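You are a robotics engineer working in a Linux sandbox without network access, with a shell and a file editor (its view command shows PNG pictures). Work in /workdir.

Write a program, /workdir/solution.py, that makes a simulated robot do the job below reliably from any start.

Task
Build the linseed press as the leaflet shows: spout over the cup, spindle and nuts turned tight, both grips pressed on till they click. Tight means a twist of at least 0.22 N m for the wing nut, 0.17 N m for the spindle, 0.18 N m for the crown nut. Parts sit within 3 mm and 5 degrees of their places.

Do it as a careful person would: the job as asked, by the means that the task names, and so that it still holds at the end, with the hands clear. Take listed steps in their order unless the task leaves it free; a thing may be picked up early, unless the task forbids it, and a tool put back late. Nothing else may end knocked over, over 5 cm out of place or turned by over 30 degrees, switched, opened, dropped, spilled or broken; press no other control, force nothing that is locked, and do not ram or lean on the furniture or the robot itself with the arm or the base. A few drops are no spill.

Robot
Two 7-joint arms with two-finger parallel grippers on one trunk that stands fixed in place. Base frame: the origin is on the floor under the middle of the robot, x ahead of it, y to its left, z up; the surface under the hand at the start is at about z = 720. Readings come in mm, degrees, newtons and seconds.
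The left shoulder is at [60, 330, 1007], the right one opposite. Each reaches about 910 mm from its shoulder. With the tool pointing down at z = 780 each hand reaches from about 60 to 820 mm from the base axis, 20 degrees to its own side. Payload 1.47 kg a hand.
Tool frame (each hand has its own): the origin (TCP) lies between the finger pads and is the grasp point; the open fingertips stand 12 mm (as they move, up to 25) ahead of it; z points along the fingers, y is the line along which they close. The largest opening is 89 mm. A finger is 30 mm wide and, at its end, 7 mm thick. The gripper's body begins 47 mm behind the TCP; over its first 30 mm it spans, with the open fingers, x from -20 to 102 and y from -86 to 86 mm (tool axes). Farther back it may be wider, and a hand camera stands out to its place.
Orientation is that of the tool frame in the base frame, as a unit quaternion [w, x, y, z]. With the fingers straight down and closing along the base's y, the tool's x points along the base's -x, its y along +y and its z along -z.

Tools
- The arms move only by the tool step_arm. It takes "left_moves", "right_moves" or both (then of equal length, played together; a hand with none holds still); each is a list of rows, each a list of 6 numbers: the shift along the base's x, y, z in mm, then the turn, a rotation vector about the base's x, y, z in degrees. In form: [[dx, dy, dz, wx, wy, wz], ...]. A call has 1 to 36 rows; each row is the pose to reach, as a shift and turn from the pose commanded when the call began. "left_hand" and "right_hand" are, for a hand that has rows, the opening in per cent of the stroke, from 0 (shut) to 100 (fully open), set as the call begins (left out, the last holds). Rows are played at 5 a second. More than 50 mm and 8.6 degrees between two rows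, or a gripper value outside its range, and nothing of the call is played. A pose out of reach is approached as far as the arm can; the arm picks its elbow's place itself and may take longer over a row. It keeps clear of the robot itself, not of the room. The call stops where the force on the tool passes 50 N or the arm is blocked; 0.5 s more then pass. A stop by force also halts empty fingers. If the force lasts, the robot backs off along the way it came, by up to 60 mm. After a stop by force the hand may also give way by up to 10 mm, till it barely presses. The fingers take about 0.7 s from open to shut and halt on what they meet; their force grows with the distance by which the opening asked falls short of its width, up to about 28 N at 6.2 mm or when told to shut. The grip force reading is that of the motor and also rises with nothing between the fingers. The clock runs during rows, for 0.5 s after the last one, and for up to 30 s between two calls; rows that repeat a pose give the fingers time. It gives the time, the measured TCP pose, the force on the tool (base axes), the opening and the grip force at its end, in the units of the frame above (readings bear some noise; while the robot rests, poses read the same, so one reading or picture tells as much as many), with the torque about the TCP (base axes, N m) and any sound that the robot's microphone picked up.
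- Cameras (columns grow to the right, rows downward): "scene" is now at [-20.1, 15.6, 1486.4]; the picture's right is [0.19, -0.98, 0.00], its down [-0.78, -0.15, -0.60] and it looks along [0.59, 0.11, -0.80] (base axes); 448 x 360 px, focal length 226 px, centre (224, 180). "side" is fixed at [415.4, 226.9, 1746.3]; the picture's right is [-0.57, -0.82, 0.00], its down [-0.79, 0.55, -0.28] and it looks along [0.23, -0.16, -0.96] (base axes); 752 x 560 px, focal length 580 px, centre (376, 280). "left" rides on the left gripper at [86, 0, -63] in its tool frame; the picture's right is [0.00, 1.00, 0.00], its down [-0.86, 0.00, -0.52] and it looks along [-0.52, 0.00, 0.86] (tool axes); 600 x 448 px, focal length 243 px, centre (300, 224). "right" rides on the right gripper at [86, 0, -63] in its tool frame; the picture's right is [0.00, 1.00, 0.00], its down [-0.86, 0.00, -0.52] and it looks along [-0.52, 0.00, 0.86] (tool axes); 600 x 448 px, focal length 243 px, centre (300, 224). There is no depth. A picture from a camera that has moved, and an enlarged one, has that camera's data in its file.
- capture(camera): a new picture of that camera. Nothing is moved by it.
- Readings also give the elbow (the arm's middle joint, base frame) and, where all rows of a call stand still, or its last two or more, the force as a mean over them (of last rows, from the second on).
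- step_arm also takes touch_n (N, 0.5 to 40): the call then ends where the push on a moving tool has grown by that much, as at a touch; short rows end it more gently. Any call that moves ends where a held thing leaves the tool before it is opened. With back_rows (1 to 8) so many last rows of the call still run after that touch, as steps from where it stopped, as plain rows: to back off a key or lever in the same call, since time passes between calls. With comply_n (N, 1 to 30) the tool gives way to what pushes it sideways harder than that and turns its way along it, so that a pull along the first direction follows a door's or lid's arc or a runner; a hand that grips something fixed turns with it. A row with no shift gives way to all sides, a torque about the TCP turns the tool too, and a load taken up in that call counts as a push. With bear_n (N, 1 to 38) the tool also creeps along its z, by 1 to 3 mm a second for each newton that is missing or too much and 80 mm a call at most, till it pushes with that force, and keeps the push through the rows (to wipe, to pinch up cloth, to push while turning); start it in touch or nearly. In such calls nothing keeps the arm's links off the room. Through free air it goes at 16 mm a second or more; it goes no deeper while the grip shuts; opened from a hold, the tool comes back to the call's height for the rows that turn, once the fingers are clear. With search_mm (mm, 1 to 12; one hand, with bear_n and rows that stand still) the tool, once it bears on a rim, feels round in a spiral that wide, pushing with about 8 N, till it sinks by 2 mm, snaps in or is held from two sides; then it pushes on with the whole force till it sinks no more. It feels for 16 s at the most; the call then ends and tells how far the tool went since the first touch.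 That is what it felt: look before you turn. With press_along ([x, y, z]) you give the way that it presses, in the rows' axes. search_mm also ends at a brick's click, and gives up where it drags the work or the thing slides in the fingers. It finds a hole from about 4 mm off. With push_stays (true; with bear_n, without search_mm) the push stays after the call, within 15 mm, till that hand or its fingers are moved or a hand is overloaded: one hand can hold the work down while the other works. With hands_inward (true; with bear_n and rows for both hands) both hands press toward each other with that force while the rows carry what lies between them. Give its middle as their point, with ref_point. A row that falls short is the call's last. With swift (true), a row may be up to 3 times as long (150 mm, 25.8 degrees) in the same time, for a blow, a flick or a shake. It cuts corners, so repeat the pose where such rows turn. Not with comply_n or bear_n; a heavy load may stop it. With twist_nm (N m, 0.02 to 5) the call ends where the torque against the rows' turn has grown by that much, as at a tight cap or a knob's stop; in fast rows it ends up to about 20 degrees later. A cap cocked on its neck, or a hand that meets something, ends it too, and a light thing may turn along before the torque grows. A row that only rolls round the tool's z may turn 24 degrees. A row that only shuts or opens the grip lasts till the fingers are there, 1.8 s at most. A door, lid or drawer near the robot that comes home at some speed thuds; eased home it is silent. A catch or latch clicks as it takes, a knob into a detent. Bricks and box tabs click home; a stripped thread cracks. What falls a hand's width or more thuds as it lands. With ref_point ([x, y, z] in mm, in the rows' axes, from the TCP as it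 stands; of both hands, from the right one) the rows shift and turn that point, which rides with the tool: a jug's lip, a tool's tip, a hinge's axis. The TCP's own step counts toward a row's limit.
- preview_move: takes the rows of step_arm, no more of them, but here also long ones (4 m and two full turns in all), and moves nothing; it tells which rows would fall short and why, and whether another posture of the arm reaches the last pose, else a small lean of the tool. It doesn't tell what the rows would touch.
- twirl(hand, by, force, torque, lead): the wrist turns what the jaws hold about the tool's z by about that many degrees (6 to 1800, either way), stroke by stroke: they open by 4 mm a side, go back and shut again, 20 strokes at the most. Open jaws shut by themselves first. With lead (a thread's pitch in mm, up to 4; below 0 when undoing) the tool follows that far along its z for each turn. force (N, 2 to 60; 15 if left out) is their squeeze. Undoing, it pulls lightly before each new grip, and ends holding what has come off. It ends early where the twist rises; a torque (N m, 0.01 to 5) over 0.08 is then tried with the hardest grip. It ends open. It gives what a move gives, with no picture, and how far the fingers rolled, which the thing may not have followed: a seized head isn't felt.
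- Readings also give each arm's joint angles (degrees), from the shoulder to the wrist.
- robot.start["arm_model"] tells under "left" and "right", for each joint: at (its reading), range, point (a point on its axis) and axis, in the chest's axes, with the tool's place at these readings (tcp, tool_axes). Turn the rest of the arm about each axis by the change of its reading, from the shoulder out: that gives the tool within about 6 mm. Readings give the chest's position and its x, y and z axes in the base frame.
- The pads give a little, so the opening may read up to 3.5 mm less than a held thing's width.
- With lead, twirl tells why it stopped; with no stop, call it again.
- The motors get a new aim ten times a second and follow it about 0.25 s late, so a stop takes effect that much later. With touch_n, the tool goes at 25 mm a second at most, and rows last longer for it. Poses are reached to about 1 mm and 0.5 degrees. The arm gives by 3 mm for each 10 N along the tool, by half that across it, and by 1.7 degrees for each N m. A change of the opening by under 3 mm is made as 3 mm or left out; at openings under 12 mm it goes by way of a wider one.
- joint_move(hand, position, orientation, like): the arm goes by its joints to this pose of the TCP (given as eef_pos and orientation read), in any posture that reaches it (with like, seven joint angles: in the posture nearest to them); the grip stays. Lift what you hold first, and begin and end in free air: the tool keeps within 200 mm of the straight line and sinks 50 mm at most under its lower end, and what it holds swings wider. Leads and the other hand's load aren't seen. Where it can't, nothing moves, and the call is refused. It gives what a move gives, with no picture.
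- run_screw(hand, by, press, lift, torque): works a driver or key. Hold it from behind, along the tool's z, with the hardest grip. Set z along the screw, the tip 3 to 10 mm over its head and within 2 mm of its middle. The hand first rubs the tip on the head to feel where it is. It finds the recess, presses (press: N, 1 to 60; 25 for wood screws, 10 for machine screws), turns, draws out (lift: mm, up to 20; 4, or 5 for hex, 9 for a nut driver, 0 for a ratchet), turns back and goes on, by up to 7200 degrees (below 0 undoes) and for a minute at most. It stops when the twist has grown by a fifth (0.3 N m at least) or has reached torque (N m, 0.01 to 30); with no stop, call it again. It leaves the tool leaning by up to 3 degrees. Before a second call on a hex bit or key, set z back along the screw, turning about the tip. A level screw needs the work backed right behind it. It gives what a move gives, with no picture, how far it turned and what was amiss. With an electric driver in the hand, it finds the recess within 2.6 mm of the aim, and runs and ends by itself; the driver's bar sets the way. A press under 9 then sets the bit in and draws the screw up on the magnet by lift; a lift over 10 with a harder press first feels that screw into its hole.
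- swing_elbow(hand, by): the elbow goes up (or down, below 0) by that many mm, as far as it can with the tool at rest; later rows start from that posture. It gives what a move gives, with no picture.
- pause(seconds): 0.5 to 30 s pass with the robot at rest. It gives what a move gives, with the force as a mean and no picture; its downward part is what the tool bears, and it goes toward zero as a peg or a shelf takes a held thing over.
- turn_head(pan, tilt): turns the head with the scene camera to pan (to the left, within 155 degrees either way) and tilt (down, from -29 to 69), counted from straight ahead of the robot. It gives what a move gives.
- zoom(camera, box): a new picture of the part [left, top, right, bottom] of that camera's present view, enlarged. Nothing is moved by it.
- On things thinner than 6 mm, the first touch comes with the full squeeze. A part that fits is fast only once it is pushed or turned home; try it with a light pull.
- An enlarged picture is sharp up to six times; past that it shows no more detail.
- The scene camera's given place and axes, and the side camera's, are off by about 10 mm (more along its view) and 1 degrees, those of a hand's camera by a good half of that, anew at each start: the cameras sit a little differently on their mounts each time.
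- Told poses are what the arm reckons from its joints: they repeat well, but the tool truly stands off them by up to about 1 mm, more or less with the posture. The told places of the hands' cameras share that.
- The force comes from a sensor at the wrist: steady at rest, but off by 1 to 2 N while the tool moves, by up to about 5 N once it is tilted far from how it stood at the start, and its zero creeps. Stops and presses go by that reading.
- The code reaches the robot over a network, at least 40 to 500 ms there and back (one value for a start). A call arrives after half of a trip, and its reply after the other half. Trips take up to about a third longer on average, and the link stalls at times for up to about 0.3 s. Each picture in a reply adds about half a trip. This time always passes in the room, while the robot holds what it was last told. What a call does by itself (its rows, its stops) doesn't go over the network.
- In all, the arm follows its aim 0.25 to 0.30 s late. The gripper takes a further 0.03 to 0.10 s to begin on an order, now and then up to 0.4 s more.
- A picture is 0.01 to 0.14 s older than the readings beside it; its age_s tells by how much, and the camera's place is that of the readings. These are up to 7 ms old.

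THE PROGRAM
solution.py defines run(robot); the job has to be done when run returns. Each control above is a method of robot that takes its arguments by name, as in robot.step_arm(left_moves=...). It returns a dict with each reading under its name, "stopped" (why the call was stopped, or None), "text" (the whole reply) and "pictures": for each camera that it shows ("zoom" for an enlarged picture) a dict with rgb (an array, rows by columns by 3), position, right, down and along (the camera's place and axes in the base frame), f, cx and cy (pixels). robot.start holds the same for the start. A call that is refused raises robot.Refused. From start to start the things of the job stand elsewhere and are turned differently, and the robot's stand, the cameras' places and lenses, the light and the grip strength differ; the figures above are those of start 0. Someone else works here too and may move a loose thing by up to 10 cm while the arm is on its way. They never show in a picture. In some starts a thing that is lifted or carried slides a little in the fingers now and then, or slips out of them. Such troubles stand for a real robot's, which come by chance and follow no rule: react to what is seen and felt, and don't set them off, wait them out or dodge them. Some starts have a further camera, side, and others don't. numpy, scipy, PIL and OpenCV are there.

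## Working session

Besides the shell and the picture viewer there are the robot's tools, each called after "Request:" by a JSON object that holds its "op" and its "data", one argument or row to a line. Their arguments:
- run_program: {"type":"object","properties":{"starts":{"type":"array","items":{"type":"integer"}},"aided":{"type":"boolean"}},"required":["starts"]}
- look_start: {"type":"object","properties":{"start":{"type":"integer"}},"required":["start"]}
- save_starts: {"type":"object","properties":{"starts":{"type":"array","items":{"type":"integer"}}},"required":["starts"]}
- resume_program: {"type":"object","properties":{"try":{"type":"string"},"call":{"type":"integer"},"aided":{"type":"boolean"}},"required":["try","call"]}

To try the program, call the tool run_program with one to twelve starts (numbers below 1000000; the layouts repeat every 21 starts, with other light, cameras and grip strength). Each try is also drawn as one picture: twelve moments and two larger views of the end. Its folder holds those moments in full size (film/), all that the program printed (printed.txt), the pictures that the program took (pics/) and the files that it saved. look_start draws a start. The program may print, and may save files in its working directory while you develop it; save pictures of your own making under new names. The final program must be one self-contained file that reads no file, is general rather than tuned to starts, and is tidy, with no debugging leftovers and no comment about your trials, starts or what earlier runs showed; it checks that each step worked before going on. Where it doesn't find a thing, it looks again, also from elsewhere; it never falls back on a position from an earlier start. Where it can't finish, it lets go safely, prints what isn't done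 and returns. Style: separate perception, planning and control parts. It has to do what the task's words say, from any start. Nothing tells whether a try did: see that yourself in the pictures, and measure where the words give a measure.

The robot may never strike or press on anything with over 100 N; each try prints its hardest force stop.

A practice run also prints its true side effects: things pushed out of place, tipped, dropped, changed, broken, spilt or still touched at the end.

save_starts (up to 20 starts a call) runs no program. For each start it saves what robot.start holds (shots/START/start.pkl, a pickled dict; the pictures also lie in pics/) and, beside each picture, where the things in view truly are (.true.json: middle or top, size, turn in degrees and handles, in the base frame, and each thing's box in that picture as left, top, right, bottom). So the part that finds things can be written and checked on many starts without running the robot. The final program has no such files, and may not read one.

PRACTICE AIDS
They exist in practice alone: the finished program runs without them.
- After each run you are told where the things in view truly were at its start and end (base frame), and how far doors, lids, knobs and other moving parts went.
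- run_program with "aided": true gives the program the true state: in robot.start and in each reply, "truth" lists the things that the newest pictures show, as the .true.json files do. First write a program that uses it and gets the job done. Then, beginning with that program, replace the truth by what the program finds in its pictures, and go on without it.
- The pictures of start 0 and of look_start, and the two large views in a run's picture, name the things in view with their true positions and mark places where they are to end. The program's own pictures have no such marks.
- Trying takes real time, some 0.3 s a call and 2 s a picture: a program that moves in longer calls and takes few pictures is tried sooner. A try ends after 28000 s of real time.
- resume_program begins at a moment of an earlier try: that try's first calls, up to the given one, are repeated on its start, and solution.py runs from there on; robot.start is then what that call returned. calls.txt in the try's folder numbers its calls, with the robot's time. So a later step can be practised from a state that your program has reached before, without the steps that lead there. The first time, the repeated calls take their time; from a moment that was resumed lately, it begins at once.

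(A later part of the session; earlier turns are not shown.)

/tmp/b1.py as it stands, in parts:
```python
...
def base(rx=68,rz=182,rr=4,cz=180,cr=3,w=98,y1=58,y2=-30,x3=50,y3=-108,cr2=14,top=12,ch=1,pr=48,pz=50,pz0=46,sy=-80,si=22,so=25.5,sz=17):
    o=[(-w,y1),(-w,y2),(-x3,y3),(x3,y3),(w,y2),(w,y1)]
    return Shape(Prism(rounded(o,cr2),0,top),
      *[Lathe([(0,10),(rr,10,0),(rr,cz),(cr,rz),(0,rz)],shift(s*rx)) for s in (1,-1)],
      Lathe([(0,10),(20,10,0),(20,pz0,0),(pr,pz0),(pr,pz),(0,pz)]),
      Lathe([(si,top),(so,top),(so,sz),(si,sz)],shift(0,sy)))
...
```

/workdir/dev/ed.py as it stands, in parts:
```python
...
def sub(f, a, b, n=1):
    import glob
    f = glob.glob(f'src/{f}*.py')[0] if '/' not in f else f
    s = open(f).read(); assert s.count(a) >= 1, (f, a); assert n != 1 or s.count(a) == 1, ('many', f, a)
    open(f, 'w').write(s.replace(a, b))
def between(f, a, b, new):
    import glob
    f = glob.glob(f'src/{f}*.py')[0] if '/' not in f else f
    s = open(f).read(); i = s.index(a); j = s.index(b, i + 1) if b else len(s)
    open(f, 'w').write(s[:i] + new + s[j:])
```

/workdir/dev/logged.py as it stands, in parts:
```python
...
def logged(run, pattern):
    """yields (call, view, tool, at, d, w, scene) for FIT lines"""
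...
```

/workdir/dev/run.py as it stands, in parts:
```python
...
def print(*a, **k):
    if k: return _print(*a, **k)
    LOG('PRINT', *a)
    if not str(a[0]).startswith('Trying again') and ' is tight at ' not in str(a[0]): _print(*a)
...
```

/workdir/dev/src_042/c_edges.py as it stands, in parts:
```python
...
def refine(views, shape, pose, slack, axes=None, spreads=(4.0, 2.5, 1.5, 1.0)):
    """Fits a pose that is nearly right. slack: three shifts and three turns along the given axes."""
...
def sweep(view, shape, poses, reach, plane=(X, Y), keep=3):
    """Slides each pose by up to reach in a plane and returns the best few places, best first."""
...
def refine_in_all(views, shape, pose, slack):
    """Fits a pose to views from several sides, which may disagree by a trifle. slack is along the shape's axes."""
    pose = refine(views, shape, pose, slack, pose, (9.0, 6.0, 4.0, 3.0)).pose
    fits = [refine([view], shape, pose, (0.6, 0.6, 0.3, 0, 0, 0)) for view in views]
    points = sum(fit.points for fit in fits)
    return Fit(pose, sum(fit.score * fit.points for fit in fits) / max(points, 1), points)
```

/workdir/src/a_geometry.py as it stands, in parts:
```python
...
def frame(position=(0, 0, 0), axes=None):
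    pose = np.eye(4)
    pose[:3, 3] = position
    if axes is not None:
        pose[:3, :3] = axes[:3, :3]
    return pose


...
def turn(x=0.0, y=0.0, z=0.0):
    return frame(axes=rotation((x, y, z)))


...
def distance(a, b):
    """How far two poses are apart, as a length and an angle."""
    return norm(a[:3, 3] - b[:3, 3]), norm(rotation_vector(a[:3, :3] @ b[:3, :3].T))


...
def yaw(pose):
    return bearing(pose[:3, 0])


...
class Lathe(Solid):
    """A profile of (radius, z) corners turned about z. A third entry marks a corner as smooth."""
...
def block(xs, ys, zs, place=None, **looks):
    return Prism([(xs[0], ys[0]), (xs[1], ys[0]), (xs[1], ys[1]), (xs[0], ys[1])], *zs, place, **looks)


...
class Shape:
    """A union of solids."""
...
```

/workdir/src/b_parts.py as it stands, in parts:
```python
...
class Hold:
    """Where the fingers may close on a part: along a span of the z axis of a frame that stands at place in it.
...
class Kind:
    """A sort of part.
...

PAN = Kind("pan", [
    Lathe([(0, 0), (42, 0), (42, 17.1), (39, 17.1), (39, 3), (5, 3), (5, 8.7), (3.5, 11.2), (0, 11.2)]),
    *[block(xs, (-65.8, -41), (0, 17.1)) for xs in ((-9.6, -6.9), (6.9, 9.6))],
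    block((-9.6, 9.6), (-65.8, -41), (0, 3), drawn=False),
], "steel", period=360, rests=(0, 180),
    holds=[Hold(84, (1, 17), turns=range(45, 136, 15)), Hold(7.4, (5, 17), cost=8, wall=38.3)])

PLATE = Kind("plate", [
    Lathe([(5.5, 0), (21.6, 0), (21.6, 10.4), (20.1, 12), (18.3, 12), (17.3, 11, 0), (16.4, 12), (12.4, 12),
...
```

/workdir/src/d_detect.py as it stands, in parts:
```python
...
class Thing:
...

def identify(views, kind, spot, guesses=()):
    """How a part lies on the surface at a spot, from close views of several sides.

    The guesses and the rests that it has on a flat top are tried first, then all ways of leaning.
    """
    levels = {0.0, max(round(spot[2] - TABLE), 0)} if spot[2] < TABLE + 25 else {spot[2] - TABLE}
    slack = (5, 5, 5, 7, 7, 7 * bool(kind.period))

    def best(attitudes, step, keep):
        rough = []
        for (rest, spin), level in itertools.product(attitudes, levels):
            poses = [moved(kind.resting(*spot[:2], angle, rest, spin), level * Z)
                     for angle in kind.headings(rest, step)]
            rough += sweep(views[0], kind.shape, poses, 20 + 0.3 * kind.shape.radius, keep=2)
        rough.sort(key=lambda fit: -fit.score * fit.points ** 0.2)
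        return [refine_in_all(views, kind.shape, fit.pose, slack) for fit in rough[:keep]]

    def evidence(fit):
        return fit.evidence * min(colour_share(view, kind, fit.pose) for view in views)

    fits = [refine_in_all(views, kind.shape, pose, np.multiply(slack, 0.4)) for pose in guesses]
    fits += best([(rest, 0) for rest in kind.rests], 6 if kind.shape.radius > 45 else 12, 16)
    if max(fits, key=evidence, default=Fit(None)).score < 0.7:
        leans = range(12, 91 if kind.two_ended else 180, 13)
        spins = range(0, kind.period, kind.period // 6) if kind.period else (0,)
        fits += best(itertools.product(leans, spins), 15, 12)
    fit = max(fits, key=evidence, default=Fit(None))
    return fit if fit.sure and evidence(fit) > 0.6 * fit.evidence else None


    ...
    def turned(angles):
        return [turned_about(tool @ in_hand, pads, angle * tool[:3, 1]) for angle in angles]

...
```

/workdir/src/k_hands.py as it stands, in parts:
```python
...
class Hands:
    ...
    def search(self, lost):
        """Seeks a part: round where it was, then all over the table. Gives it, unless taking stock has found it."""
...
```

```bash
cd /workdir; cat dev/logged.py dev/pics.py dev/ed.py dev/ck.py; cat dev/hooks.py | head -150; cat /tmp/t2.py
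```

```text
exec(open('/workdir/dev/ck.py').read())
from PIL import Image
def nums(s): return np.array([float(x) for x in re.findall(r'-?\d+\.?\d*', s)])
def logged(run, pattern):
    """yields (call, view, tool, at, d, w, scene) for FIT lines"""
    side, width = 'left', STROKE
    cks = sorted(int(re.findall(r'ck_(\d+)', f)[0]) for f in glob.glob(f'/workdir/runs/{run}/ck_*.pkl'))
    pics = {}
    zooms = sorted(glob.glob(f'/workdir/runs/{run}/pics/*_zoom.json'), key=lambda f: int(os.path.basename(f).split('_')[0]))
    calls = [int(l.split()[0]) for l in open(f'/workdir/runs/{run}/calls.txt') if l.strip().endswith('zoom')]
    pics = dict(zip(calls, zooms))
    for l in open(f'/workdir/runs/{run}/log.txt'):
        m = re.match(r'\[\d+\] [\d.]+ \w+ ([lr]) .* w ([\d.]+)', l)
        if m: side, width = {'l': 'left', 'r': 'right'}[m[1]], float(m[2])
        if 'FIT' in l and re.search(pattern, l):
            n = int(re.findall(r'\d+', l)[0]); at, d, w = [nums(x) for x in re.findall(r'\[([^\]]*)\]', l)[1:4]]
            sc, ch, dd = ck(run, max(c for c in cks if c <= n))
            f = pics.get(n) or pics[n - 1]
            j = json.load(open(f)); rgb = np.array(Image.open(f[:-4] + 'png').convert('RGB'))
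            cam = lambda p: frame(p['position'], Rotation.from_matrix(np.column_stack([p['right'], p['down'], p['along']])).as_matrix())
            st = dd['start']; t0 = frame(st[side + '_eef_pos'], Rotation.from_quat(np.roll(st[side + '_orientation'], -1)).as_matrix())
            tool = cam(j) @ inverse(inverse(t0) @ cam(st['pictures'][side]))
            view = View(dict(j, rgb=rgb), tool @ dd['mounts'][side], [(finger_shape(width), tool)] + sc.blockers())
            yield n, view, tool, at, d, w, sc
exec(open('/workdir/dev/ck.py').read())
def survey_views(run, n=46):
    d = pickle.load(open(f'/workdir/runs/{run}/stock_{n}.pkl', 'rb'))
    w = f'/workdir/runs/{run}/whole_{n}.pkl'
    return [unpack(v) for v in d['views']], [unpack(v) for v in pickle.load(open(w, 'rb'))] if os.path.exists(w) else None, d
PAL = np.array([(120,60,0),(230,160,90),(200,200,200),(0,160,0),(0,220,255),(40,90,170),(255,0,255),(255,255,255),(0,0,0)], np.uint8)
def show(views, f='/tmp/m.png', w=370):
    rows = [np.hstack([cv2.resize(im, (w, int(w*.746)), interpolation=cv2.INTER_AREA) for im in ims]) for vs in views for ims in ([v.rgb[..., ::-1] for v in vs], [PAL[colours(v)] for v in vs])]
    cv2.imwrite(f, np.vstack(rows))
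import os
os.chdir('/workdir')
def sub(f, a, b, n=1):
    import glob
    f = glob.glob(f'src/{f}*.py')[0] if '/' not in f else f
    s = open(f).read(); assert s.count(a) >= 1, (f, a); assert n != 1 or s.count(a) == 1, ('many', f, a)
    open(f, 'w').write(s.replace(a, b))
def between(f, a, b, new):
    import glob
    f = glob.glob(f'src/{f}*.py')[0] if '/' not in f else f
    s = open(f).read(); i = s.index(a); j = s.index(b, i + 1) if b else len(s)
    open(f, 'w').write(s[:i] + new + s[j:])
import sys, os, pickle, types
os.chdir('/tmp')
import glob
src = ''.join(open(f).read() for f in sorted(glob.glob('/workdir/src/*.py')))
exec(compile(src + open('/workdir/dev/hooks.py').read(), 'all', 'exec'))
def ck(run, n):
    d = pickle.load(open(f'/workdir/runs/{run}/ck_{n}.pkl', 'rb'))
    return load_scene(d['scene']), {s: Chain(d['start'], s) for s in ('left', 'right')}, d
sys.path.insert(0,'/workdir/dev')
from mont import montage
def tmap(sc, centre=None, half=200, scale=2, marks=()):
    h = sc.terrain().fine - TABLE
    im = cv2.applyColorMap((255*np.sqrt(np.clip(h/330,0,1))).astype(np.uint8), cv2.COLORMAP_TURBO)
    u = np.repeat(np.repeat(sc.unknown > TABLE, 4, 0), 4, 1); im[u] = im[u] * 0.6 + 90
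    for p in marks:
        i, j = Terrain.cells(np.array(p), FINE); cv2.circle(im, (int(j), int(i)), 14, (255,255,255), 1)
    if centre is not None:
        i, j = Terrain.cells(np.array(centre), FINE); n = int(half/FINE); im = cv2.copyMakeBorder(im, n, n, n, n, cv2.BORDER_CONSTANT)[i:i+2*n, j:j+2*n]
    return cv2.resize(np.ascontiguousarray(im[::-1, ::-1]), None, fx=scale, fy=scale, interpolation=cv2.INTER_NEAREST if scale >= 1 else cv2.INTER_AREA)


# ---------------- development hooks (not part of the final program) ----------------
import pickle, time, os, json, traceback, sys
np.set_printoptions(precision=2, suppress=True, linewidth=220)
_log = open("log.txt", "w", buffering=1)
CALLS = [0]
def LOG(*a):
    print(f"[{CALLS[0]}]", *a, file=_log)
class Spy:
    def __init__(s, robot, start=None):
        s._r = robot; s.start = start or robot.start; s.Refused = robot.Refused; s.truth = None; s.side = 'left'
    def __getattr__(s, name):
        f = getattr(s._r, name)
        def g(**k):
            CALLS[0] += 1
            try: r = f(**k)
            except s.Refused as e:
                CALLS[0] -= 1; LOG(name, 'REFUSED', e); raise
            if r.get('truth'):
                s.truth = r['truth']
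                if CALLS[0] < 47: TRUTH.update({(t['name'], tuple(np.round(t['centre']))): t for t in s.truth})
            if 't' in r and name not in ('zoom', 'capture'):
                h = k.get('hand') or ('left' if 'left_moves' in k else 'right' if 'right_moves' in k else s.side); s.side = h
                kk = {a: b for a, b in k.items() if not a.endswith('_moves') and a not in ('orientation', 'like', 'hand')}
                rows = k.get(h + '_moves')
                extra = [l for l in r['text'].split('\n') if not re.match(r'(t:|left_|right_|chest|head pan|truth|stopped|(left|right) joints allow)', l)]
                LOG(f"{r['t']:.1f}", name, h[0], f"{len(rows)}x{np.array(rows[-1])}" if rows else '', {a: (np.round(b, 1).tolist() if not isinstance(b, (str, bool)) else b) for a, b in kk.items()} or '',
                    '->', r[h + '_eef_pos'], 'F', r[h + '_contact_force'], *(('M', r[h + '_moment']) if norm(r[h + '_moment']) > .15 else ()), 'w', r[h + '_gripper_width'], *(('gf', r[h + '_gripper_force']) if h + '_hand' in k else ()),
                    np.round(r[h + '_joint angles']).astype(int).tolist() if name == 'joint_move' or r['stopped'] else '', 'STOP ' + r['stopped'].replace('the commanded pose is now the measured one', '').replace('the force on the tool changed by as much as was asked', 'touch').replace('stopped ', '') if r['stopped'] else '', ' | '.join(extra)[:400])
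            return r
        return g
def DRAW(view, items, label='', gamma=.7):
    im = np.ascontiguousarray((255 * (view.rgb[..., ::-1] / 255.) ** gamma).astype(np.uint8))
    for shape, pose in items:
        o = Outline(view, shape, pose)
        if not len(o): continue
        for p, s in zip(o.pixels, o.agreement()):
            cv2.circle(im, tuple(np.round(p * 8).astype(int)), 7, (0, 255, 0) if s > .5 else (0, 0, 255), -1, cv2.LINE_AA, 3)
    cv2.putText(im, f"{CALLS[0]} {label}", (5, 18), 0, .55, (0, 255, 255), 2)
    os.makedirs('dbg', exist_ok=True)
    cv2.imwrite(f"dbg/{CALLS[0]:04d}_{label.split(':')[0].replace(' ', '_')}.jpg", im, [cv2.IMWRITE_JPEG_QUALITY, 88])
KIND = {k.name: k for k in KINDS}
def dump_scene(sc):
    return dict(base=sc.base.pose if sc.base else None, built=[(t.kind.name, t.pose) for t in sc.built], loose=[(t.kind.name, t.pose, t.score) for t in sc.loose], unknown=sc.unknown, lost2=[(t.kind.name, t.pose, t.rested) for t in sc.lost])
def load_scene(d):
    sc = Scene(); sc.base = Thing(BASE, d['base']); sc.built = [Thing(KIND[n], p) for n, p in d['built']]
    sc.loose = [Thing(KIND[n], p, s) for n, p, s in d['loose']]; sc.unknown = d['unknown']
    for n, p, r in d.get('lost2', []):
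        t = Thing(KIND[n], r); sc.lost.append(t)
        if not np.allclose(p, r): t.pose = p
    return sc
def judge(truth):
    by = collections.defaultdict(list)
    for t in truth or []: by[t['name']].append(t)
    if not by['press base']: return 'no truth'
    b = by['press base'][0]; P = frame((*b['centre'][:2], 720), turn(z=b['yaw'])) @ shift(0, 25); back = inverse(P)
    out = []
    for name, ts in by.items():
        for t in sorted(ts, key=lambda t: t['centre'][2]):
            p = apply(back, t['centre'])
            if name == 'press base' or norm(p[:2]) > 120: continue
            LOG('TRUTH', name, p.round(1), t.get('foot_top_z'), 'yaw', round(wrap(t['yaw'] - b['yaw'])), 'tilt', t.get('tilt'))
            if name in ('drain plate', 'cage ring', 'linseed puck', 'press piston'): out.append(f'{norm(p[:2]):.1f}')
            if (t.get('tilt') or 0) > 2 and t['tilt'] < 178: out.append(f'TILT {name} {t["tilt"]}')
    return ' '.join(out)
_score_in = Scene.score_in
def _si(self, views, thing):
    r = _score_in(self, views, thing)
    if sys._getframe(2).f_code.co_name == 'look_over' or sys._getframe(1).f_code.co_name == 'look_over': LOG('FINAL', thing.kind.name, r and round(r, 2))
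    return r
Scene.score_in = _si

def pack(v):
    d = {k: x for k, x in v.__dict__.items() if k in ('camera', 'focal', 'centre')}
    d['png'] = cv2.imencode('.jpg', v.rgb[..., ::-1], [cv2.IMWRITE_JPEG_QUALITY, 98, cv2.IMWRITE_JPEG_SAMPLING_FACTOR, cv2.IMWRITE_JPEG_SAMPLING_FACTOR_444])[1]; d['tool'] = v.blockers[0][1]
    return d
def unpack(d):
    rgb = np.ascontiguousarray(cv2.imdecode(d['png'], 1)[..., ::-1])
    return View(dict(rgb=rgb, f=d['focal'], cx=d['centre'][0] + .5, cy=d['centre'][1] + .5), d['camera'], [(finger_shape(STROKE), d['tool'])])
_ts = Scene.take_stock
def _ts2(self, views, *a, **k):
    if CALLS[0]: pickle.dump(dict(views=[pack(v) for v in views], scene=dump_scene(self), truth=TRUTH), open(f'stock_{CALLS[0]}.pkl', 'wb'))
    return _ts(self, views, *a, **k)
Scene.take_stock = _ts2
_uh = unknown_heights
def unknown_heights(views, things):
    if CALLS[0]: pickle.dump([pack(v) for v in views], open(f'whole_{CALLS[0]}.pkl', 'wb'))
    return _uh(views, things)
TRUTH = {}
exec(open('/workdir/dev/ck.py').read())
d=pickle.load(open('/workdir/runs/046_start214/stock_74.pkl','rb'))
views=[unpack(v) for v in d['views']]; sc=load_scene(d['scene'])
ims=[]
for i,v in enumerate(views):
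    v.blockers[1:]=sc.blockers()
    C=sight(v,colours(v),[WING_NUT],BENCH_LOW,BENCH_HIGH)
    print(i,v.eye.round(),[(t.middle[:2].round().tolist(),round(t.score,2)) for t in C], v.project(np.array([418,-321,730.])).round(), v.size)
    if v.shows(np.array([[418,-321,730.]]))[0]: ims.append(cv2.resize(v.rgb[...,::-1],None,fx=.6,fy=.6,interpolation=cv2.INTER_AREA))
cv2.imwrite('/tmp/m.png',np.hstack(ims[:2]))
print([(t.kind.name,t.middle[:2].round().tolist(),round(t.score,2)) for t in sc.loose if t.kind is WING_NUT])
ims=[]
pal=np.array([(128,128,128),(0,0,0),(0,160,0),(0,200,255),(30,60,120),(255,255,255),(255,200,200),(0,0,255),(255,0,255),(255,0,0),(0,255,255),(90,0,90)],np.uint8)
print(COLOURS)
for v in (views[3],views[7]):
    L=colours(v); u,w=v.project(np.array([418,-321,730.])).astype(int)
    ims+=[v.rgb[w-150:w+200,u-170:u+180,::-1],pal[L[w-150:w+200,u-170:u+180]]]
    P=proposals(v,L,WING_NUT,(0,),np.array([250.,-620]),np.array([700.,0]))
    print([(round(m,2),p[0][:2,3].round().tolist()) for m,p in P[:14]], [(i,round(m,2)) for i,(m,p) in enumerate(P) if norm(p[0][:2,3]-(418,-321))<15])
cv2.imwrite('/tmp/m.png',np.hstack(ims))
```

```bash
cd /workdir; N=60 W=220 ./lg 046_start210 66 101; cat dev/cands.py; cat dev/run.py
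```

```text
[66] FIT check cup 0.94 n=578 at [549.2 35.9 736.4] d [0.5 0.1 2.2] w [-0. -0.1 0.]
[66] =========== STEP 1 pan cpu 35 wall 227
[66] PLAN pan 0.8s (left 8.3 lean 0 0 tcp [0.0 0.0 20.0] w 84 from [704.0 443.0 720.0] to [628.0 36.0 772.0] 0 88.8 88.8)
[67] 102.2 s l 4x[0. 0. 135.55] -> [547.8 36.2 944.5] F [0.3 0.0 -0.3] w 54.1 
[68] 104.1 J l {position: [704.3 443.3 944.6]} -> [704.0 445.4 945.1] F [0.5 -0.2 -0.7] w 54.1 [-10 39 -1 65 1 76 43] 
[69] 106.7 s l 9x[0. 0. -150.] -> [703.9 443.5 794.5] F [0.2 -0.1 -0.1] w 54.1 
[70] 108.1 s l 1x[0. 0. 0.] {hand: 100.0} -> [704.0 443.6 794.7] F [0.2 0.2 -0.2] w 88.9 gf 0.0 
[71] FIT look_at pan 0.22 n=797 at [696.1 448.4 720.1] d [-8.6 7. 0.1] w [0. 0. 9.6]
[71] TROUBLE the pan is not where it was
[71] PRINT Trying again: the pan is not where it was.
[72] 109.8 s l 1x[0. 0. 0.] {hand: 100.0} -> [704.0 443.6 794.7] F [0.3 -0.1 0.0] w 88.9 gf 0.1 
[73] 111.4 s l 4x[0. 0. 35.] -> [704.3 443.4 830.2] F [0.2 -0.4 -0.1] w 88.9 
[74] 113.7 J l {position: [653.8 445.0 905.4]} -> [653.4 445.0 905.6] F [-0.1 0.3 -0.8] w 88.9 [-12 18 0 110 6 34 -16] 
[75] 115.1 s l 3x[0. 0. 0.] -> [653.5 445.0 905.3] F [0.1 -0.1 -0.8] w 88.9 
[77] 117.5 J l {position: [680.9 355.3 889.5]} -> [681.1 355.4 888.6] F [-0.8 -0.5 -1.4] M [0.16 -0.13 -0.06] w 88.9 [7 29 -1 95 -38 55 -26] 
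[78] 119.0 s l 3x[0. 0. 0.] -> [681.1 355.2 889.8] F [-0.7 -0.5 -0.6] M [0.1 -0.1 -0.05] w 88.9 
[79] FIT identify pan spot [716.09 444.99 720.] 0.73 n=1009 mid [674.4 417.15 729.56] lean 1
[79] PLAN pan 0.6s (left 8.7 lean 1 0 tcp [0.0 0.0 20.0] w 84 from [666.0 408.0 721.0] to [628.0 36.0 772.0] 0 88.8 88.8)
[80] 124.8 J l {position: [666.6 408.3 795.4]} -> [666.1 408.5 795.0] F [0.5 0.0 -0.2] w 88.9 [-8 39 2 90 -2 52 -4] 
[81] 126.3 s l 3x[0. 0. 0.] -> [666.2 408.4 795.4] F [0.1 -0.3 -0.3] w 88.9 
[82] FIT look_at pan 0.66 n=779 at [665.6 408.2 721.] d [-0.8 -0.1 0.2] w [-0. 0. 0.8]
[83] 128.1 s l 2x[-0.62 -0.4 -15. 0. 0. 0.84] {hand: 100.0} -> [665.7 407.4 779.9] F [0.3 -0.1 -0.2] w 88.9 gf 0.1 
[84] 130.7 s l 9x[-0.01 0.23 -40.] {touch_n: 5} -> [666.3 408.4 740.0] F [0.2 -0.3 -0.6] w 88.9 
[85] 132.5 s l 1x[0. 0. 0.] {hand: 0.0} -> [666.4 408.5 740.3] F [0.1 0.0 0.3] w 83.7 gf 28.1 
[86] 134.5 s l 6x[0. 0. 55.] -> [665.6 408.2 795.1] F [0.1 -0.6 -2.8] w 83.7 
[87] 138.6 J l {position: [656.9 203.5 789.5]} -> [657.2 203.8 789.1] F [0.4 -0.2 -2.8] w 83.7 [12 39 -1 92 1 49 146] 
[88] 140.7 s l 6x[0. 0. 180.] -> [656.6 203.4 968.9] F [0.3 -0.6 -2.7] w 83.7 
[89] 142.0 J l {position: [627.3 36.1 969.5]} -> [627.1 36.1 968.9] F [-0.1 -0.2 -3.0] w 83.7 [27 35 1 68 0 77 163] 
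[90] FIT look_at_press base 0.76 n=554 at [626.8 36.5 720.8] d [-0.9 0.8 0.3] w [0. 0. -0.2]
[91] 145.1 s l 9x[-0.28 0.22 -151.8 0. 0. -0.07] -> [626.4 36.4 817.9] F [0.1 -0.3 -2.8] w 83.7 
[92] FIT look_in_hand pan 0.70 n=972 at [626.2 36.5 799.7] d [-0.5 0.6 1.4] w [1.2 0.5 -1.5]
[93] FIT line_up base 0.83 n=505 at [627.8 35.4 721.] d [0.4 -0.6 0.5] w [0. 0. 0.]
[94] 147.9 s l 6x[0.81 -0.64 -15.74 -1.24 -0.55 1.59] -> [627.8 35.6 802.1] F [0.2 -0.2 -2.9] w 83.7 
[95] 150.2 s l 6x[-0. -0. -9.] {touch_n: 4} -> [627.9 35.5 795.6] F [0.0 0.1 -1.7] w 83.7 [28 43 0 84 1 52 163] STOP touch; the commanded pose now lies on the rows line as far along as the tool got 
[96] 157.7 s l 2x[0. 0. 0.] {bear_n: 8 search_mm: 3 press_along: [0 0 -1]} -> [624.4 37.5 795.7] F [1.4 -0.6 -1.2] w 83.7 [28 42 -1 86 2 50 164] STOP it sank and bears again or is held from two sides; the left tool went 
[96] LOWER True 4.7 (short 2)
[97] 158.9 s l 1x[0. 0. 0.] {hand: 100.0} -> [624.5 36.5 795.7] F [0.2 -0.1 -0.3] w 88.9 gf 0.0 
[98] 160.6 s l 4x[-0.01 -0.01 40.] -> [624.4 36.4 835.9] F [0.3 0.0 -0.5] w 88.9 
[99] FIT check pan 0.72 n=913 at [623.9 37.7 777.6] d [-3.2 2.7 6.2] w [3. 4.3 -4.]
[99] =========== STEP 2 plate cpu 41 wall 292
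[99] PLAN plate 0.3s (left 8.0 lean 0 0 tcp [0.0 0.0 25.0] w 43.2 from [526.0 344.0 720.0] to [628.0 35.0 775.0] 0 59.2 49.2)
[100] 163.4 s l 4x[0. 0. 113.89] -> [624.8 36.9 949.5] F [0.3 -0.2 -0.4] w 88.9 
[101] 167.6 J l {position: [526.0 344.2 949.6]} -> [526.2 344.8 950.0] F [0.2 -0.3 -0.3] w 88.9 [0 0 -2 120 0 60 -2] 
exec(open('/workdir/dev/pics.py').read())
REF=pickle.load(open('/workdir/dev/refs.pkl','rb'))
for run in sys.argv[1].split(','):
    run='039_start'+run if '_' not in run else run
    sharp, whole, d = survey_views(run); ref=REF[int(run.split('start')[1])%21]; base=ref[0][1][:2,3]
    C=[t for v in sharp for t in sight(v,colours(v),KINDS,BENCH_LOW,BENCH_HIGH)]
    mids=[(k,apply(p,KIND[k].shape.middle)) for k,p in ref]
    out=[]
    for kind in KINDS[:-1]:
        tr=[max([t.score for t in C if t.kind is kind and norm((t.middle-m)[:2])<10],default=0) for k,m in mids if k==kind.name]
        fl=[t for t in C if t.kind is kind and all(norm((t.middle-m)[:2])>KIND[k].shape.radius for k,m in mids)]
        f=max(fl,key=lambda t:t.score,default=None)
        if min(tr)<.62 or (f and f.score>min(tr)-.12): out.append(f"{kind.name} {min(tr):.2f}" + (f" vs {f.score:.2f}@{norm(f.middle[:2]-base):.0f}" if f else ''))
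    print(run[4:],'; '.join(out),flush=True)

def _wrap_fit(name):
    f = globals()[name]
    def g(views, shape, pose, *a, **k):
        DEPTH[0] += 1
        try: fit = f(views, shape, pose, *a, **k)
        finally: DEPTH[0] -= 1
        caller = sys._getframe(1).f_code.co_name
        if not DEPTH[0] and caller not in ('sight', 'score_in', 'calibrate'):
            vs = views if isinstance(views, list) else [views]
            sh = shape.shape if isinstance(shape, Kind) else shape
            nm = next((k_.name for k_ in KINDS if k_.shape is sh), 'guide')
            if name == 'identify':
                LOG('  FIT identify', nm, 'spot', pose, *((f'{fit.score:.2f} n={fit.points}', 'mid', apply(fit.pose, sh.middle), 'lean %.0f' % lean(fit.pose)) if fit else ('NONE',)))
                for i, v in enumerate(vs): DRAW(v, [(sh, fit.pose)] if fit else [], f'identify{i} {nm}: {fit and round(fit.score, 2)}')
                return fit
            p0 = pose @ a[0] if name == 'sight_in_hand' else (pose[0] if isinstance(pose, list) else pose)
            d = apply(fit.pose, sh.middle) - apply(p0, sh.middle); w = rotation_vector(fit.pose @ inverse(p0))
            LOG('  FIT', caller, nm, f'{fit.score:.2f} n={fit.points}', 'at', fit.pose[:3, 3].round(1), 'd', d.round(1), 'w', w.round(1), *(('yaw %.1f' % yaw(fit.pose),) if name == 'refine_in_all' else ()))
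            if name != 'refine_in_all': DRAW(vs[0], [(sh, fit.pose)], f'{caller} {nm}: {fit.score:.2f}')
        return fit
    globals()[name] = g
DEPTH = [0]
for _n in ('refine', 'locate', 'sight_in_hand', 'follow', 'identify', 'refine_in_all'): _wrap_fit(_n)
_plan = plan_transfer
def plan_transfer(kind, *a, **k):
    t = time.process_time(); p = _plan(kind, *a, **k)
    LOG('PLAN', kind.name, f'{time.process_time()-t:.1f}s', p and (p.side, round(float(p.cost), 1), 'lean', round(180 - lean(p.source @ p.grasp.pose)), round(180 - lean(p.target @ p.grasp.pose)), 'tcp', p.grasp.pose[:3, 3].round().tolist(), 'w', p.grasp.width, 'from', p.source[:3, 3].round().tolist(), 'to', p.target[:3, 3].round().tolist(), round(lean(p.target)), float(p.pick_opening), float(p.release_opening)))
    return p
def _log_result(cls, name, fmt):
    f = getattr(cls, name)
    def g(self, *a, **k):
        r = f(self, *a, **k); LOG('  ' + name.upper(), fmt(self, r, *a)); return r
    setattr(cls, name, g)
_log_result(Fitter, 'lower', lambda s, r, step, seat: f'{r} {s.hands.load.pose[2, 3] - seat[2, 3]:.1f} (short {step.short})')
_log_result(Fitter, 'tighten', lambda s, r, t: f'{r:.2f}')
_log_result(Scene, 'hints', lambda s, r, *a: [p.round().tolist() for p in r[:5]])
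_log_result(Scene, 'take_stock', lambda s, r, *a: {k.name: n for k, n in s.missing().items()})
_log_result(Eye, 'calibrate', lambda s, r: f'{r:.2f}')
_T = Trouble.__init__
TROUBLES = []
def _ti(self, *a):
    LOG('TROUBLE', *a); 'found no way' in str(a[0]) or TROUBLES.append(f'{CALLS[0]}:' + ' '.join(str(a[0]).replace('the ', '').split()[:4])); _T(self, *a)
Trouble.__init__ = _ti
_persist = Job.persist
def _persist2(self, action, *a):
    def act(*a):
        try: return action(*a)
        except (ValueError, IndexError, cv2.error):
            LOG(traceback.format_exc()); TROUBLES.append(f'{CALLS[0]}:EXC'); raise
    return _persist(self, act, *a)
Job.persist = _persist2
_print = print
def print(*a, **k):
    if k: return _print(*a, **k)
    LOG('PRINT', *a)
    if not str(a[0]).startswith('Trying again') and ' is tight at ' not in str(a[0]): _print(*a)
_do = Job.do
class Enough(BaseException): pass
def checkpoint(job):
    h = job.hands; l = h.load
    pickle.dump(dict(scene=dump_scene(job.scene), mounts={s: a_.eye.mount for s, a_ in h.arms.items()}, aims={s: a_.aim for s, a_ in h.arms.items()}, start=ORIG[0], calls=CALLS[0], done=job.done, arm=h.arm.side,
                     load=l and (l.thing.kind.name, l.thing.rested, l.in_hand, l.grasp.pose, l.grasp.width, l.target, l.opening, l.tries)), open(f'ck_{CALLS[0]}.pkl', 'wb'))
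def _do2(self, step, *a, **k):
    JOB[0] = self; checkpoint(self)
    LOG('=========== STEP', self.done, step.kind.name, 'cpu %.0f' % time.process_time(), 'wall %.0f' % (time.time() - T0))
    if self.done >= CFG.get('until', 99): raise Enough()
    return _do(self, step, *a, **k)
Job.do = _do2
_back = Hands.back_off
def _back2(self):
    if JOB[0]: checkpoint(JOB[0])
    if len(TROUBLES) > CFG.get('troubles', 12): raise Enough()
    return _back(self)
Hands.back_off = _back2
CFG = json.load(open('/workdir/dev/cfg.json')); ORIG = [None]; JOB = [None]; T0 = time.time()
def run(robot):
    ck = pickle.load(open('/workdir/runs/' + CFG['resume'], 'rb')) if CFG.get('resume') else None
    ORIG[0] = ck['start'] if ck else dict(robot.start)
    spy = Spy(robot, ORIG[0]); job = JOB[0] = Job(spy); h = job.hands
    try:
        if ck:
            CALLS[0] = ck['calls']; job.scene.__dict__.update(load_scene(ck['scene']).__dict__)
            job.done = ck.get('done', len(job.scene.built)); h.arm = h.arms[ck.get('arm', 'right')]
            for s, a in h.arms.items(): a.eye.mount = ck['mounts'][s]
            CALLS[0] += 1; h.link.readings = robot.pause(seconds=0.5)
            for s, a in h.arms.items(): a.aim = ck['aims'][s] if 'aims' in ck else a.pose
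            if ck.get('load'):
                n, p, ih, gp, gw, tg, op, tr = ck['load']
                h.load = Load(h.arm, Thing(KIND[n], p), Transfer(0, h.arm.side, Grasp(gp, gw), p, 0, tg, op), ih); h.load.tries = tr
            if CFG.get('back'): h.back_off()
        if CFG.get('script'): exec(open('/workdir/dev/' + CFG['script']).read(), dict(globals(), job=job, hands=h, scene=job.scene, robot=spy))
        else: job.run()
    except Enough: pass
    except Exception:
        LOG(traceback.format_exc()); print(traceback.format_exc()[-150:])
    checkpoint(job)
    if job.done == 20 or CFG.get('judge'): print('off', judge(spy.truth))
    print('done', job.done, 'calls', CALLS[0], 'cpu %.0f' % time.process_time(), 'wall %.0f' % (time.time() - T0), TROUBLES)
```

```bash
cd /workdir; cp -r src dev/src_046; cat > /tmp/e1.py <<'EOF'
exec(open('/workdir/dev/ed.py').read())
s=open('src/c_edges.py').read()
s+='''

def best_turn(views, shape, fit):
    """A round body fits however it is turned: seeks all round its axis for the spout that sticks out of it."""
    poses = [fit.pose @ turn(z=angle) for angle in range(0, 360, 3)]
    others = [refine(views, shape, rough.pose, (1, 1, 1, 1, 1, 4), fit.pose)
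              for view in views for rough in sweep(view, shape, poses, 2)]
    return max([fit, *(other for other in others if distance(other.pose, fit.pose)[1] > 4)],
               key=lambda other: other.evidence)
'''
open('src/c_edges.py','w').write(s)
EOF
python3 /tmp/e1.py
cat > /tmp/t3.py <<'EOF'
exec(open('/workdir/dev/logged.py').read())
import time
for run in ['046_start210','046_start211','046_start213','046_start214','046_start215','046_start219','046_start220','046_start223','046_start224','046_start226','046_start227','046_start230']:
  for n, view, tool, at, d, w, sc in logged(run, r'FIT (look_at|check) pan'):
    view.blockers=[b for b in view.blockers if b[0] is not PAN.shape]
    # start from every 45 deg, centred on the logged origin
    res=[]
    for a in (0,90,200):
        fit=refine([view],PAN.shape,frame(at,turn(z=a)),(1,1,1,1,1,0.01))
        fit=refine([view],PAN.shape,frame(at,turn(z=a)),(0.3,0.3,0.3,0,0,0))
        t=time.time(); f2=best_turn([view],PAN.shape,fit)
        res.append(f'{fit.score:.2f}/{fit.evidence:.0f}->{f2.score:.2f}/{f2.evidence:.0f}@{yaw(f2.pose):.1f}')
    print(run[4:],n,res,f'{time.time()-t:.1f}s base {yaw(sc.base.pose):.1f}',flush=True)
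EOF
python3 /tmp/t3.py
```

```text
start210 71 ['0.23/-85->0.26/-67@-4.9', '0.20/-118->0.25/-69@-4.9', '0.21/-107->0.25/-72@-3.2'] 1.2s base -90.1
start210 82 ['0.75/297->0.76/316@170.7', '0.74/303->0.74/303@90.0', '0.74/287->0.84/394@100.7'] 1.2s base -90.1
start210 99 ['0.33/-20->0.60/215@-125.5', '0.34/-9->0.74/322@151.4', '0.32/-28->0.78/346@142.2'] 1.4s base -90.1
start211 72 ['0.72/286->0.82/360@-80.0', '0.71/299->0.82/361@-80.0', '0.70/287->0.82/360@-80.0'] 1.5s base -90.1
start211 89 ['0.73/320->0.82/398@-89.9', '0.71/332->0.82/398@-89.9', '0.71/327->0.82/398@-89.9'] 1.5s base -90.1
start213 72 ['0.69/230->0.80/326@-70.9', '0.74/239->0.80/326@-70.9', '0.69/226->0.80/326@-70.9'] 1.4s base -90.7
start213 88 ['0.66/236->0.77/348@-90.7', '0.70/233->0.77/348@-90.7', '0.66/237->0.77/348@-90.7'] 1.4s base -90.6
start214 99 ['0.73/273->0.83/372@95.9', '0.75/308->0.83/372@95.9', '0.73/290->0.83/373@95.9'] 1.5s base -90.1
start214 114 ['0.68/281->0.81/391@-89.9', '0.68/265->0.81/390@-89.9', '0.69/279->0.81/391@-89.9'] 1.5s base -89.9
start215 95 ['0.65/252->0.78/329@173.6', '0.67/258->0.78/329@173.6', '0.68/249->0.78/329@173.6'] 1.4s base -91.4
start215 111 ['0.66/270->0.76/350@-90.7', '0.63/267->0.76/350@-90.7', '0.67/285->0.76/350@-90.7'] 1.5s base -90.8
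start219 72 ['0.69/236->0.82/330@-40.6', '0.74/242->0.82/330@-40.6', '0.71/229->0.82/330@-40.6'] 1.3s base -90.0
start219 88 ['0.74/286->0.84/391@-90.2', '0.78/278->0.84/391@-90.2', '0.71/276->0.84/391@-90.2'] 1.3s base -89.9
start220 71 ['0.67/240->0.72/280@128.9', '0.62/219->0.72/280@128.9', '0.62/206->0.72/280@128.9'] 1.4s base -89.4
start220 87 ['0.68/285->0.76/348@-88.8', '0.65/270->0.76/349@-88.8', '0.65/275->0.76/349@-88.8'] 1.6s base -88.9
start223 87 ['0.70/275->0.79/352@-11.4', '0.72/296->0.79/352@-11.4', '0.71/314->0.79/351@-11.4'] 1.4s base -90.0
start223 102 ['0.64/243->0.75/310@-149.7', '0.68/256->0.75/310@-149.7', '0.66/244->0.75/310@-149.7'] 1.4s base -90.0
start223 118 ['0.71/319->0.80/389@-90.3', '0.69/318->0.80/389@-90.3', '0.70/323->0.80/389@-90.3'] 1.4s base -90.0
start224 71 ['0.70/219->0.81/284@-104.9', '0.74/231->0.81/284@-104.9', '0.69/210->0.81/284@-104.9'] 1.1s base -89.0
start224 87 ['0.74/262->0.81/310@-89.2', '0.80/277->0.81/311@-89.2', '0.73/256->0.81/311@-89.2'] 1.1s base -89.1
start226 71 ['0.75/292->0.85/394@-173.2', '0.77/307->0.85/394@-173.2', '0.75/323->0.85/394@-173.2'] 1.2s base -89.9
start226 86 ['0.70/294->0.80/394@-90.0', '0.69/271->0.80/394@-90.0', '0.70/286->0.80/391@-90.0'] 1.3s base -89.9
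start227 89 ['0.71/270->0.81/350@-38.5', '0.70/275->0.81/351@-38.5', '0.75/304->0.81/351@-38.5'] 1.3s base 173.7
start227 106 ['0.67/282->0.77/359@173.5', '0.69/293->0.77/359@173.5', '0.68/271->0.77/357@173.5'] 1.4s base 173.5
start230 72 ['0.77/240->0.84/253@53.5', '0.78/241->0.84/254@53.9', '0.78/254->0.88/307@-124.2'] 1.7s base -89.9
start230 87 ['0.81/277->0.88/339@-90.0', '0.88/288->0.88/339@-90.0', '0.82/285->0.82/285@-160.0'] 1.1s base -90.1
```

```bash
cd /workdir; cat > /tmp/e1.py <<'EOF'
exec(open('/workdir/dev/ed.py').read())
between('c_','\n\ndef best_turn',None,'')
sub('b_','''PAN = Kind("pan", [
    Lathe([(0, 0), (42, 0), (42, 17.1), (39, 17.1), (39, 3), (5, 3), (5, 8.7), (3.5, 11.2), (0, 11.2)]),
    *[block(xs, (-65.8, -41), (0, 17.1)) for xs in ((-9.6, -6.9), (6.9, 9.6))],
    block((-9.6, 9.6), (-65.8, -41), (0, 3), drawn=False),
], "steel", period=360, rests=(0, 180),
    holds=[Hold(84, (1, 17), turns=range(45, 136, 15)), Hold(7.4, (5, 17), cost=8, wall=38.3)])
''','''PAN = Kind("pan", [
    Lathe([(0, 0), (42, 0), (42, 17.1), (39, 17.1), (39, 3), (5, 3), (5, 8.7), (3.5, 11.2), (0, 11.2)]),
    *[block(xs, (-65.8, -41), (0, 17.1)) for xs in ((-9.6, -6.9), (6.9, 9.6))],
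    block((-9.6, 9.6), (-65.8, -41), (0, 3), drawn=False),
], "steel", period=360, rests=(0, 180),
    holds=[Hold(84, (1, 17), turns=range(45, 136, 15)), Hold(7.4, (5, 17), cost=8, wall=38.3)])
SPOUT = Shape(Lathe(PAN.shape.solids[0].sharp + [(0, 3), (0, 0)], drawn=False), *PAN.shape.solids[1:])
''')
sub('b_','''SPOUT = Shape(Lathe(PAN.shape.solids[0].sharp + [(0, 3), (0, 0)], drawn=False), *PAN.shape.solids[1:])
''','''SPOUT = Shape(Lathe([(0, 0), (42, 0), (42, 17.1), (39, 17.1), (39, 3), (0, 3)], drawn=False), *PAN.shape.solids[1:])
''')
sub('d_','''def identify(views''','''def with_spout(views, fit):
    """The pan's round body fits however it is turned. Gives the fit with the spout sought all round it."""
    poses = [fit.pose @ turn(z=angle) for angle in range(0, 360, 3)]
    others = [refine_in_all(views, PAN.shape, rough.pose, (1, 1, 1, 1, 1, 4))
              for view in views for rough in sweep(view, SPOUT, poses, 2, keep=5)]
    return max([fit, *(other for other in others if distance(other.pose, fit.pose)[1] > 5)],
               key=lambda other: other.evidence)


def identify(views''')
EOF
python3 /tmp/e1.py; sed -i 's/best_turn(\[view\],PAN.shape,fit)/with_spout([view],fit)/' /tmp/t3.py; python3 /tmp/t3.py
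```

```text
start210 71 ['0.23/-85->0.24/-79@6.7', '0.20/-118->0.24/-79@6.6', '0.21/-107->0.26/-64@-2.5'] 0.9s base -90.1
start210 82 ['0.75/297->0.83/382@100.8', '0.74/303->0.83/382@100.8', '0.74/287->0.83/382@100.8'] 0.9s base -90.1
start210 99 ['0.33/-20->0.84/437@-125.9', '0.34/-9->0.84/438@-125.9', '0.32/-28->0.79/355@155.2'] 0.9s base -90.1
start211 72 ['0.72/286->0.81/357@-80.0', '0.71/299->0.82/357@-80.0', '0.70/287->0.82/357@-80.0'] 0.8s base -90.1
start211 89 ['0.73/320->0.82/399@-89.9', '0.71/332->0.82/399@-89.9', '0.71/327->0.82/398@-89.9'] 0.9s base -90.1
start213 72 ['0.69/230->0.80/323@-70.9', '0.74/239->0.80/322@-70.9', '0.69/226->0.80/323@-70.9'] 0.9s base -90.7
start213 88 ['0.66/236->0.77/346@-90.6', '0.70/233->0.77/346@-90.7', '0.66/237->0.77/346@-90.7'] 0.9s base -90.6
start214 99 ['0.73/273->0.83/369@95.8', '0.75/308->0.83/369@95.8', '0.73/290->0.83/369@95.8'] 1.0s base -90.1
start214 114 ['0.68/281->0.80/385@-89.9', '0.68/265->0.80/385@-89.9', '0.69/279->0.80/386@-89.9'] 1.0s base -89.9
start215 95 ['0.65/252->0.75/306@173.8', '0.67/258->0.75/306@173.8', '0.68/249->0.76/307@173.8'] 0.9s base -91.4
start215 111 ['0.66/270->0.76/349@-90.7', '0.63/267->0.76/349@-90.7', '0.67/285->0.76/349@-90.7'] 0.9s base -90.8
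start219 72 ['0.69/236->0.82/328@-40.7', '0.74/242->0.82/328@-40.7', '0.71/229->0.82/328@-40.7'] 0.8s base -90.0
start219 88 ['0.74/286->0.84/390@-90.1', '0.78/278->0.84/391@-90.1', '0.71/276->0.84/391@-90.1'] 1.0s base -89.9
start220 71 ['0.67/240->0.71/278@128.9', '0.62/219->0.71/279@128.9', '0.62/206->0.64/227@114.1'] 0.9s base -89.4
start220 87 ['0.68/285->0.76/348@-88.8', '0.65/270->0.75/347@-88.8', '0.65/275->0.75/347@-88.8'] 0.9s base -88.9
start223 87 ['0.70/275->0.78/343@-11.4', '0.72/296->0.78/343@-11.4', '0.71/314->0.78/343@-11.4'] 0.9s base -90.0
start223 102 ['0.64/243->0.75/308@-149.6', '0.68/256->0.75/308@-149.6', '0.66/244->0.75/308@-149.6'] 0.9s base -90.0
start223 118 ['0.71/319->0.80/388@-90.3', '0.69/318->0.80/388@-90.3', '0.70/323->0.79/387@-90.3'] 1.0s base -90.0
start224 71 ['0.70/219->0.79/267@-105.0', '0.74/231->0.79/267@-105.0', '0.69/210->0.79/268@-105.0'] 0.8s base -89.0
start224 87 ['0.74/262->0.79/296@-89.3', '0.80/277->0.79/295@-89.3', '0.73/256->0.79/296@-89.3'] 0.9s base -89.1
start226 71 ['0.75/292->0.85/393@-173.3', '0.77/307->0.85/393@-173.3', '0.75/323->0.85/393@-173.3'] 1.0s base -89.9
start226 86 ['0.70/294->0.79/389@-90.1', '0.69/271->0.79/387@-90.1', '0.70/286->0.79/389@-90.1'] 1.0s base -89.9
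start227 89 ['0.71/270->0.81/346@-38.4', '0.70/275->0.81/347@-38.4', '0.75/304->0.81/346@-38.4'] 1.0s base 173.7
start227 106 ['0.67/282->0.75/336@173.5', '0.69/293->0.75/335@173.5', '0.68/271->0.75/335@173.5'] 1.0s base 173.5
start230 72 ['0.77/240->0.86/297@-124.3', '0.78/241->0.87/297@-124.3', '0.78/254->0.87/297@-124.3'] 0.9s base -89.9
start230 87 ['0.81/277->0.88/335@-90.0', '0.88/288->0.88/335@-90.0', '0.82/285->0.88/335@-90.0'] 0.9s base -90.1
```

```bash
cd /workdir; cat > /tmp/t4.py <<'EOF'
import glob,re,collections,numpy as np
R=collections.defaultdict(list)
for f in sorted(glob.glob('/workdir/runs/04[2456]_start*/log.txt')):
    for l in open(f):
        m=re.search(r'FIT check (.*?) ([\d.]+) n=(\d+) at .* d \[(.*?)\] w \[(.*?)\]',l)
        if m:
            d=np.array(m[4].split(),float); w=np.array(m[5].split(),float)
            R[m[1]].append((float(m[2]),np.hypot(*d[:2]),d[2],np.hypot(*w[:2]),w[2]))
for k,v in R.items():
    v=np.array(v); print(f'{k:10s} n={len(v):3d} score',np.percentile(v[:,0],[0,10,50]).round(2),'xy',np.percentile(v[:,1],[50,90,100]).round(1),'dz',np.percentile(v[:,2],[0,10,50,90,97,100]).round(1),'tilt',np.percentile(v[:,3],[50,90,97,100]).round(1),'yaw',np.abs(v[:,4]).max())
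EOF
python3 /tmp/t4.py
```

```text
ring       n= 38 score [0.74 0.78 0.82] xy [0.3 0.6 1.7] dz [1.5 2.5 3.  3.7 3.8 4. ] tilt [0.2 0.4 0.5 0.6] yaw 0.0
piston     n= 13 score [0.71 0.73 0.79] xy [0.6 0.9 2.8] dz [1.4 1.8 2.2 2.5 2.8 2.9] tilt [0.2 0.3 0.3 0.4] yaw 0.0
cup        n= 13 score [0.85 0.88 0.92] xy [0.5 0.7 0.7] dz [0.5 1.2 1.9 2.4 2.4 2.4] tilt [0.1 0.2 0.3 0.3] yaw 0.0
pan        n= 12 score [0.72 0.75 0.8 ] xy [0.5 1.  4.2] dz [0.7 0.8 1.4 2.2 4.9 6.2] tilt [0.2 0.4 3.6 5.2] yaw 4.0
plate      n= 12 score [0.86 0.87 0.9 ] xy [0.7 0.8 1.7] dz [1.7 2.1 2.3 2.8 3.1 3.2] tilt [0.2 0.3 0.4 0.4] yaw 0.0
puck       n= 14 score [0.45 0.51 0.65] xy [1.6 2.8 6. ] dz [-0.5  1.3  2.4  3.6  4.9  5.5] tilt [0.5 2.8 3.9 4.4] yaw 0.0
pillar     n= 24 score [0.87 0.89 0.93] xy [0.7 2.2 2.8] dz [0.1 0.5 1.4 2.  2.3 2.9] tilt [0.1 0.2 0.3 0.4] yaw 0.0
crosshead  n= 12 score [0.77 0.79 0.82] xy [0.6 0.8 0.9] dz [0.2 1.  1.6 2.  2.4 2.6] tilt [0.2 0.5 0.6 0.6] yaw 0.2
washer     n= 24 score [0.82 0.83 0.88] xy [0.5 1.5 1.8] dz [1.  1.5 2.2 2.9 3.1 3.1] tilt [0.2 0.4 0.5 0.5] yaw 0.0
wing nut   n= 24 score [0.66 0.69 0.74] xy [0.7 1.1 1.3] dz [0.6 1.2 1.7 2.4 2.5 2.6] tilt [0.7 1.1 1.4 1.7] yaw 27.9
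spindle    n= 11 score [0.66 0.66 0.71] xy [0.7 1.1 1.3] dz [0.1 0.5 0.9 1.8 2.1 2.2] tilt [0.3 0.4 0.5 0.5] yaw 0.0
bar        n= 11 score [0.7  0.72 0.74] xy [0.6 3.3 3.3] dz [-0.5 -0.1  0.7  1.1  1.2  1.3] tilt [0.1 0.2 0.4 0.4] yaw 0.2
crown nut  n= 11 score [0.8  0.81 0.85] xy [0.9 1.4 1.5] dz [0.9 1.  1.3 1.8 1.9 1.9] tilt [3.  3.2 3.3 3.4] yaw 0.0
grip       n= 22 score [0.84 0.85 0.9 ] xy [0.9 2.8 3.1] dz [0.5 1.6 1.8 2.5 2.6 2.8] tilt [0.2 0.4 0.4 0.4] yaw 0.0
```

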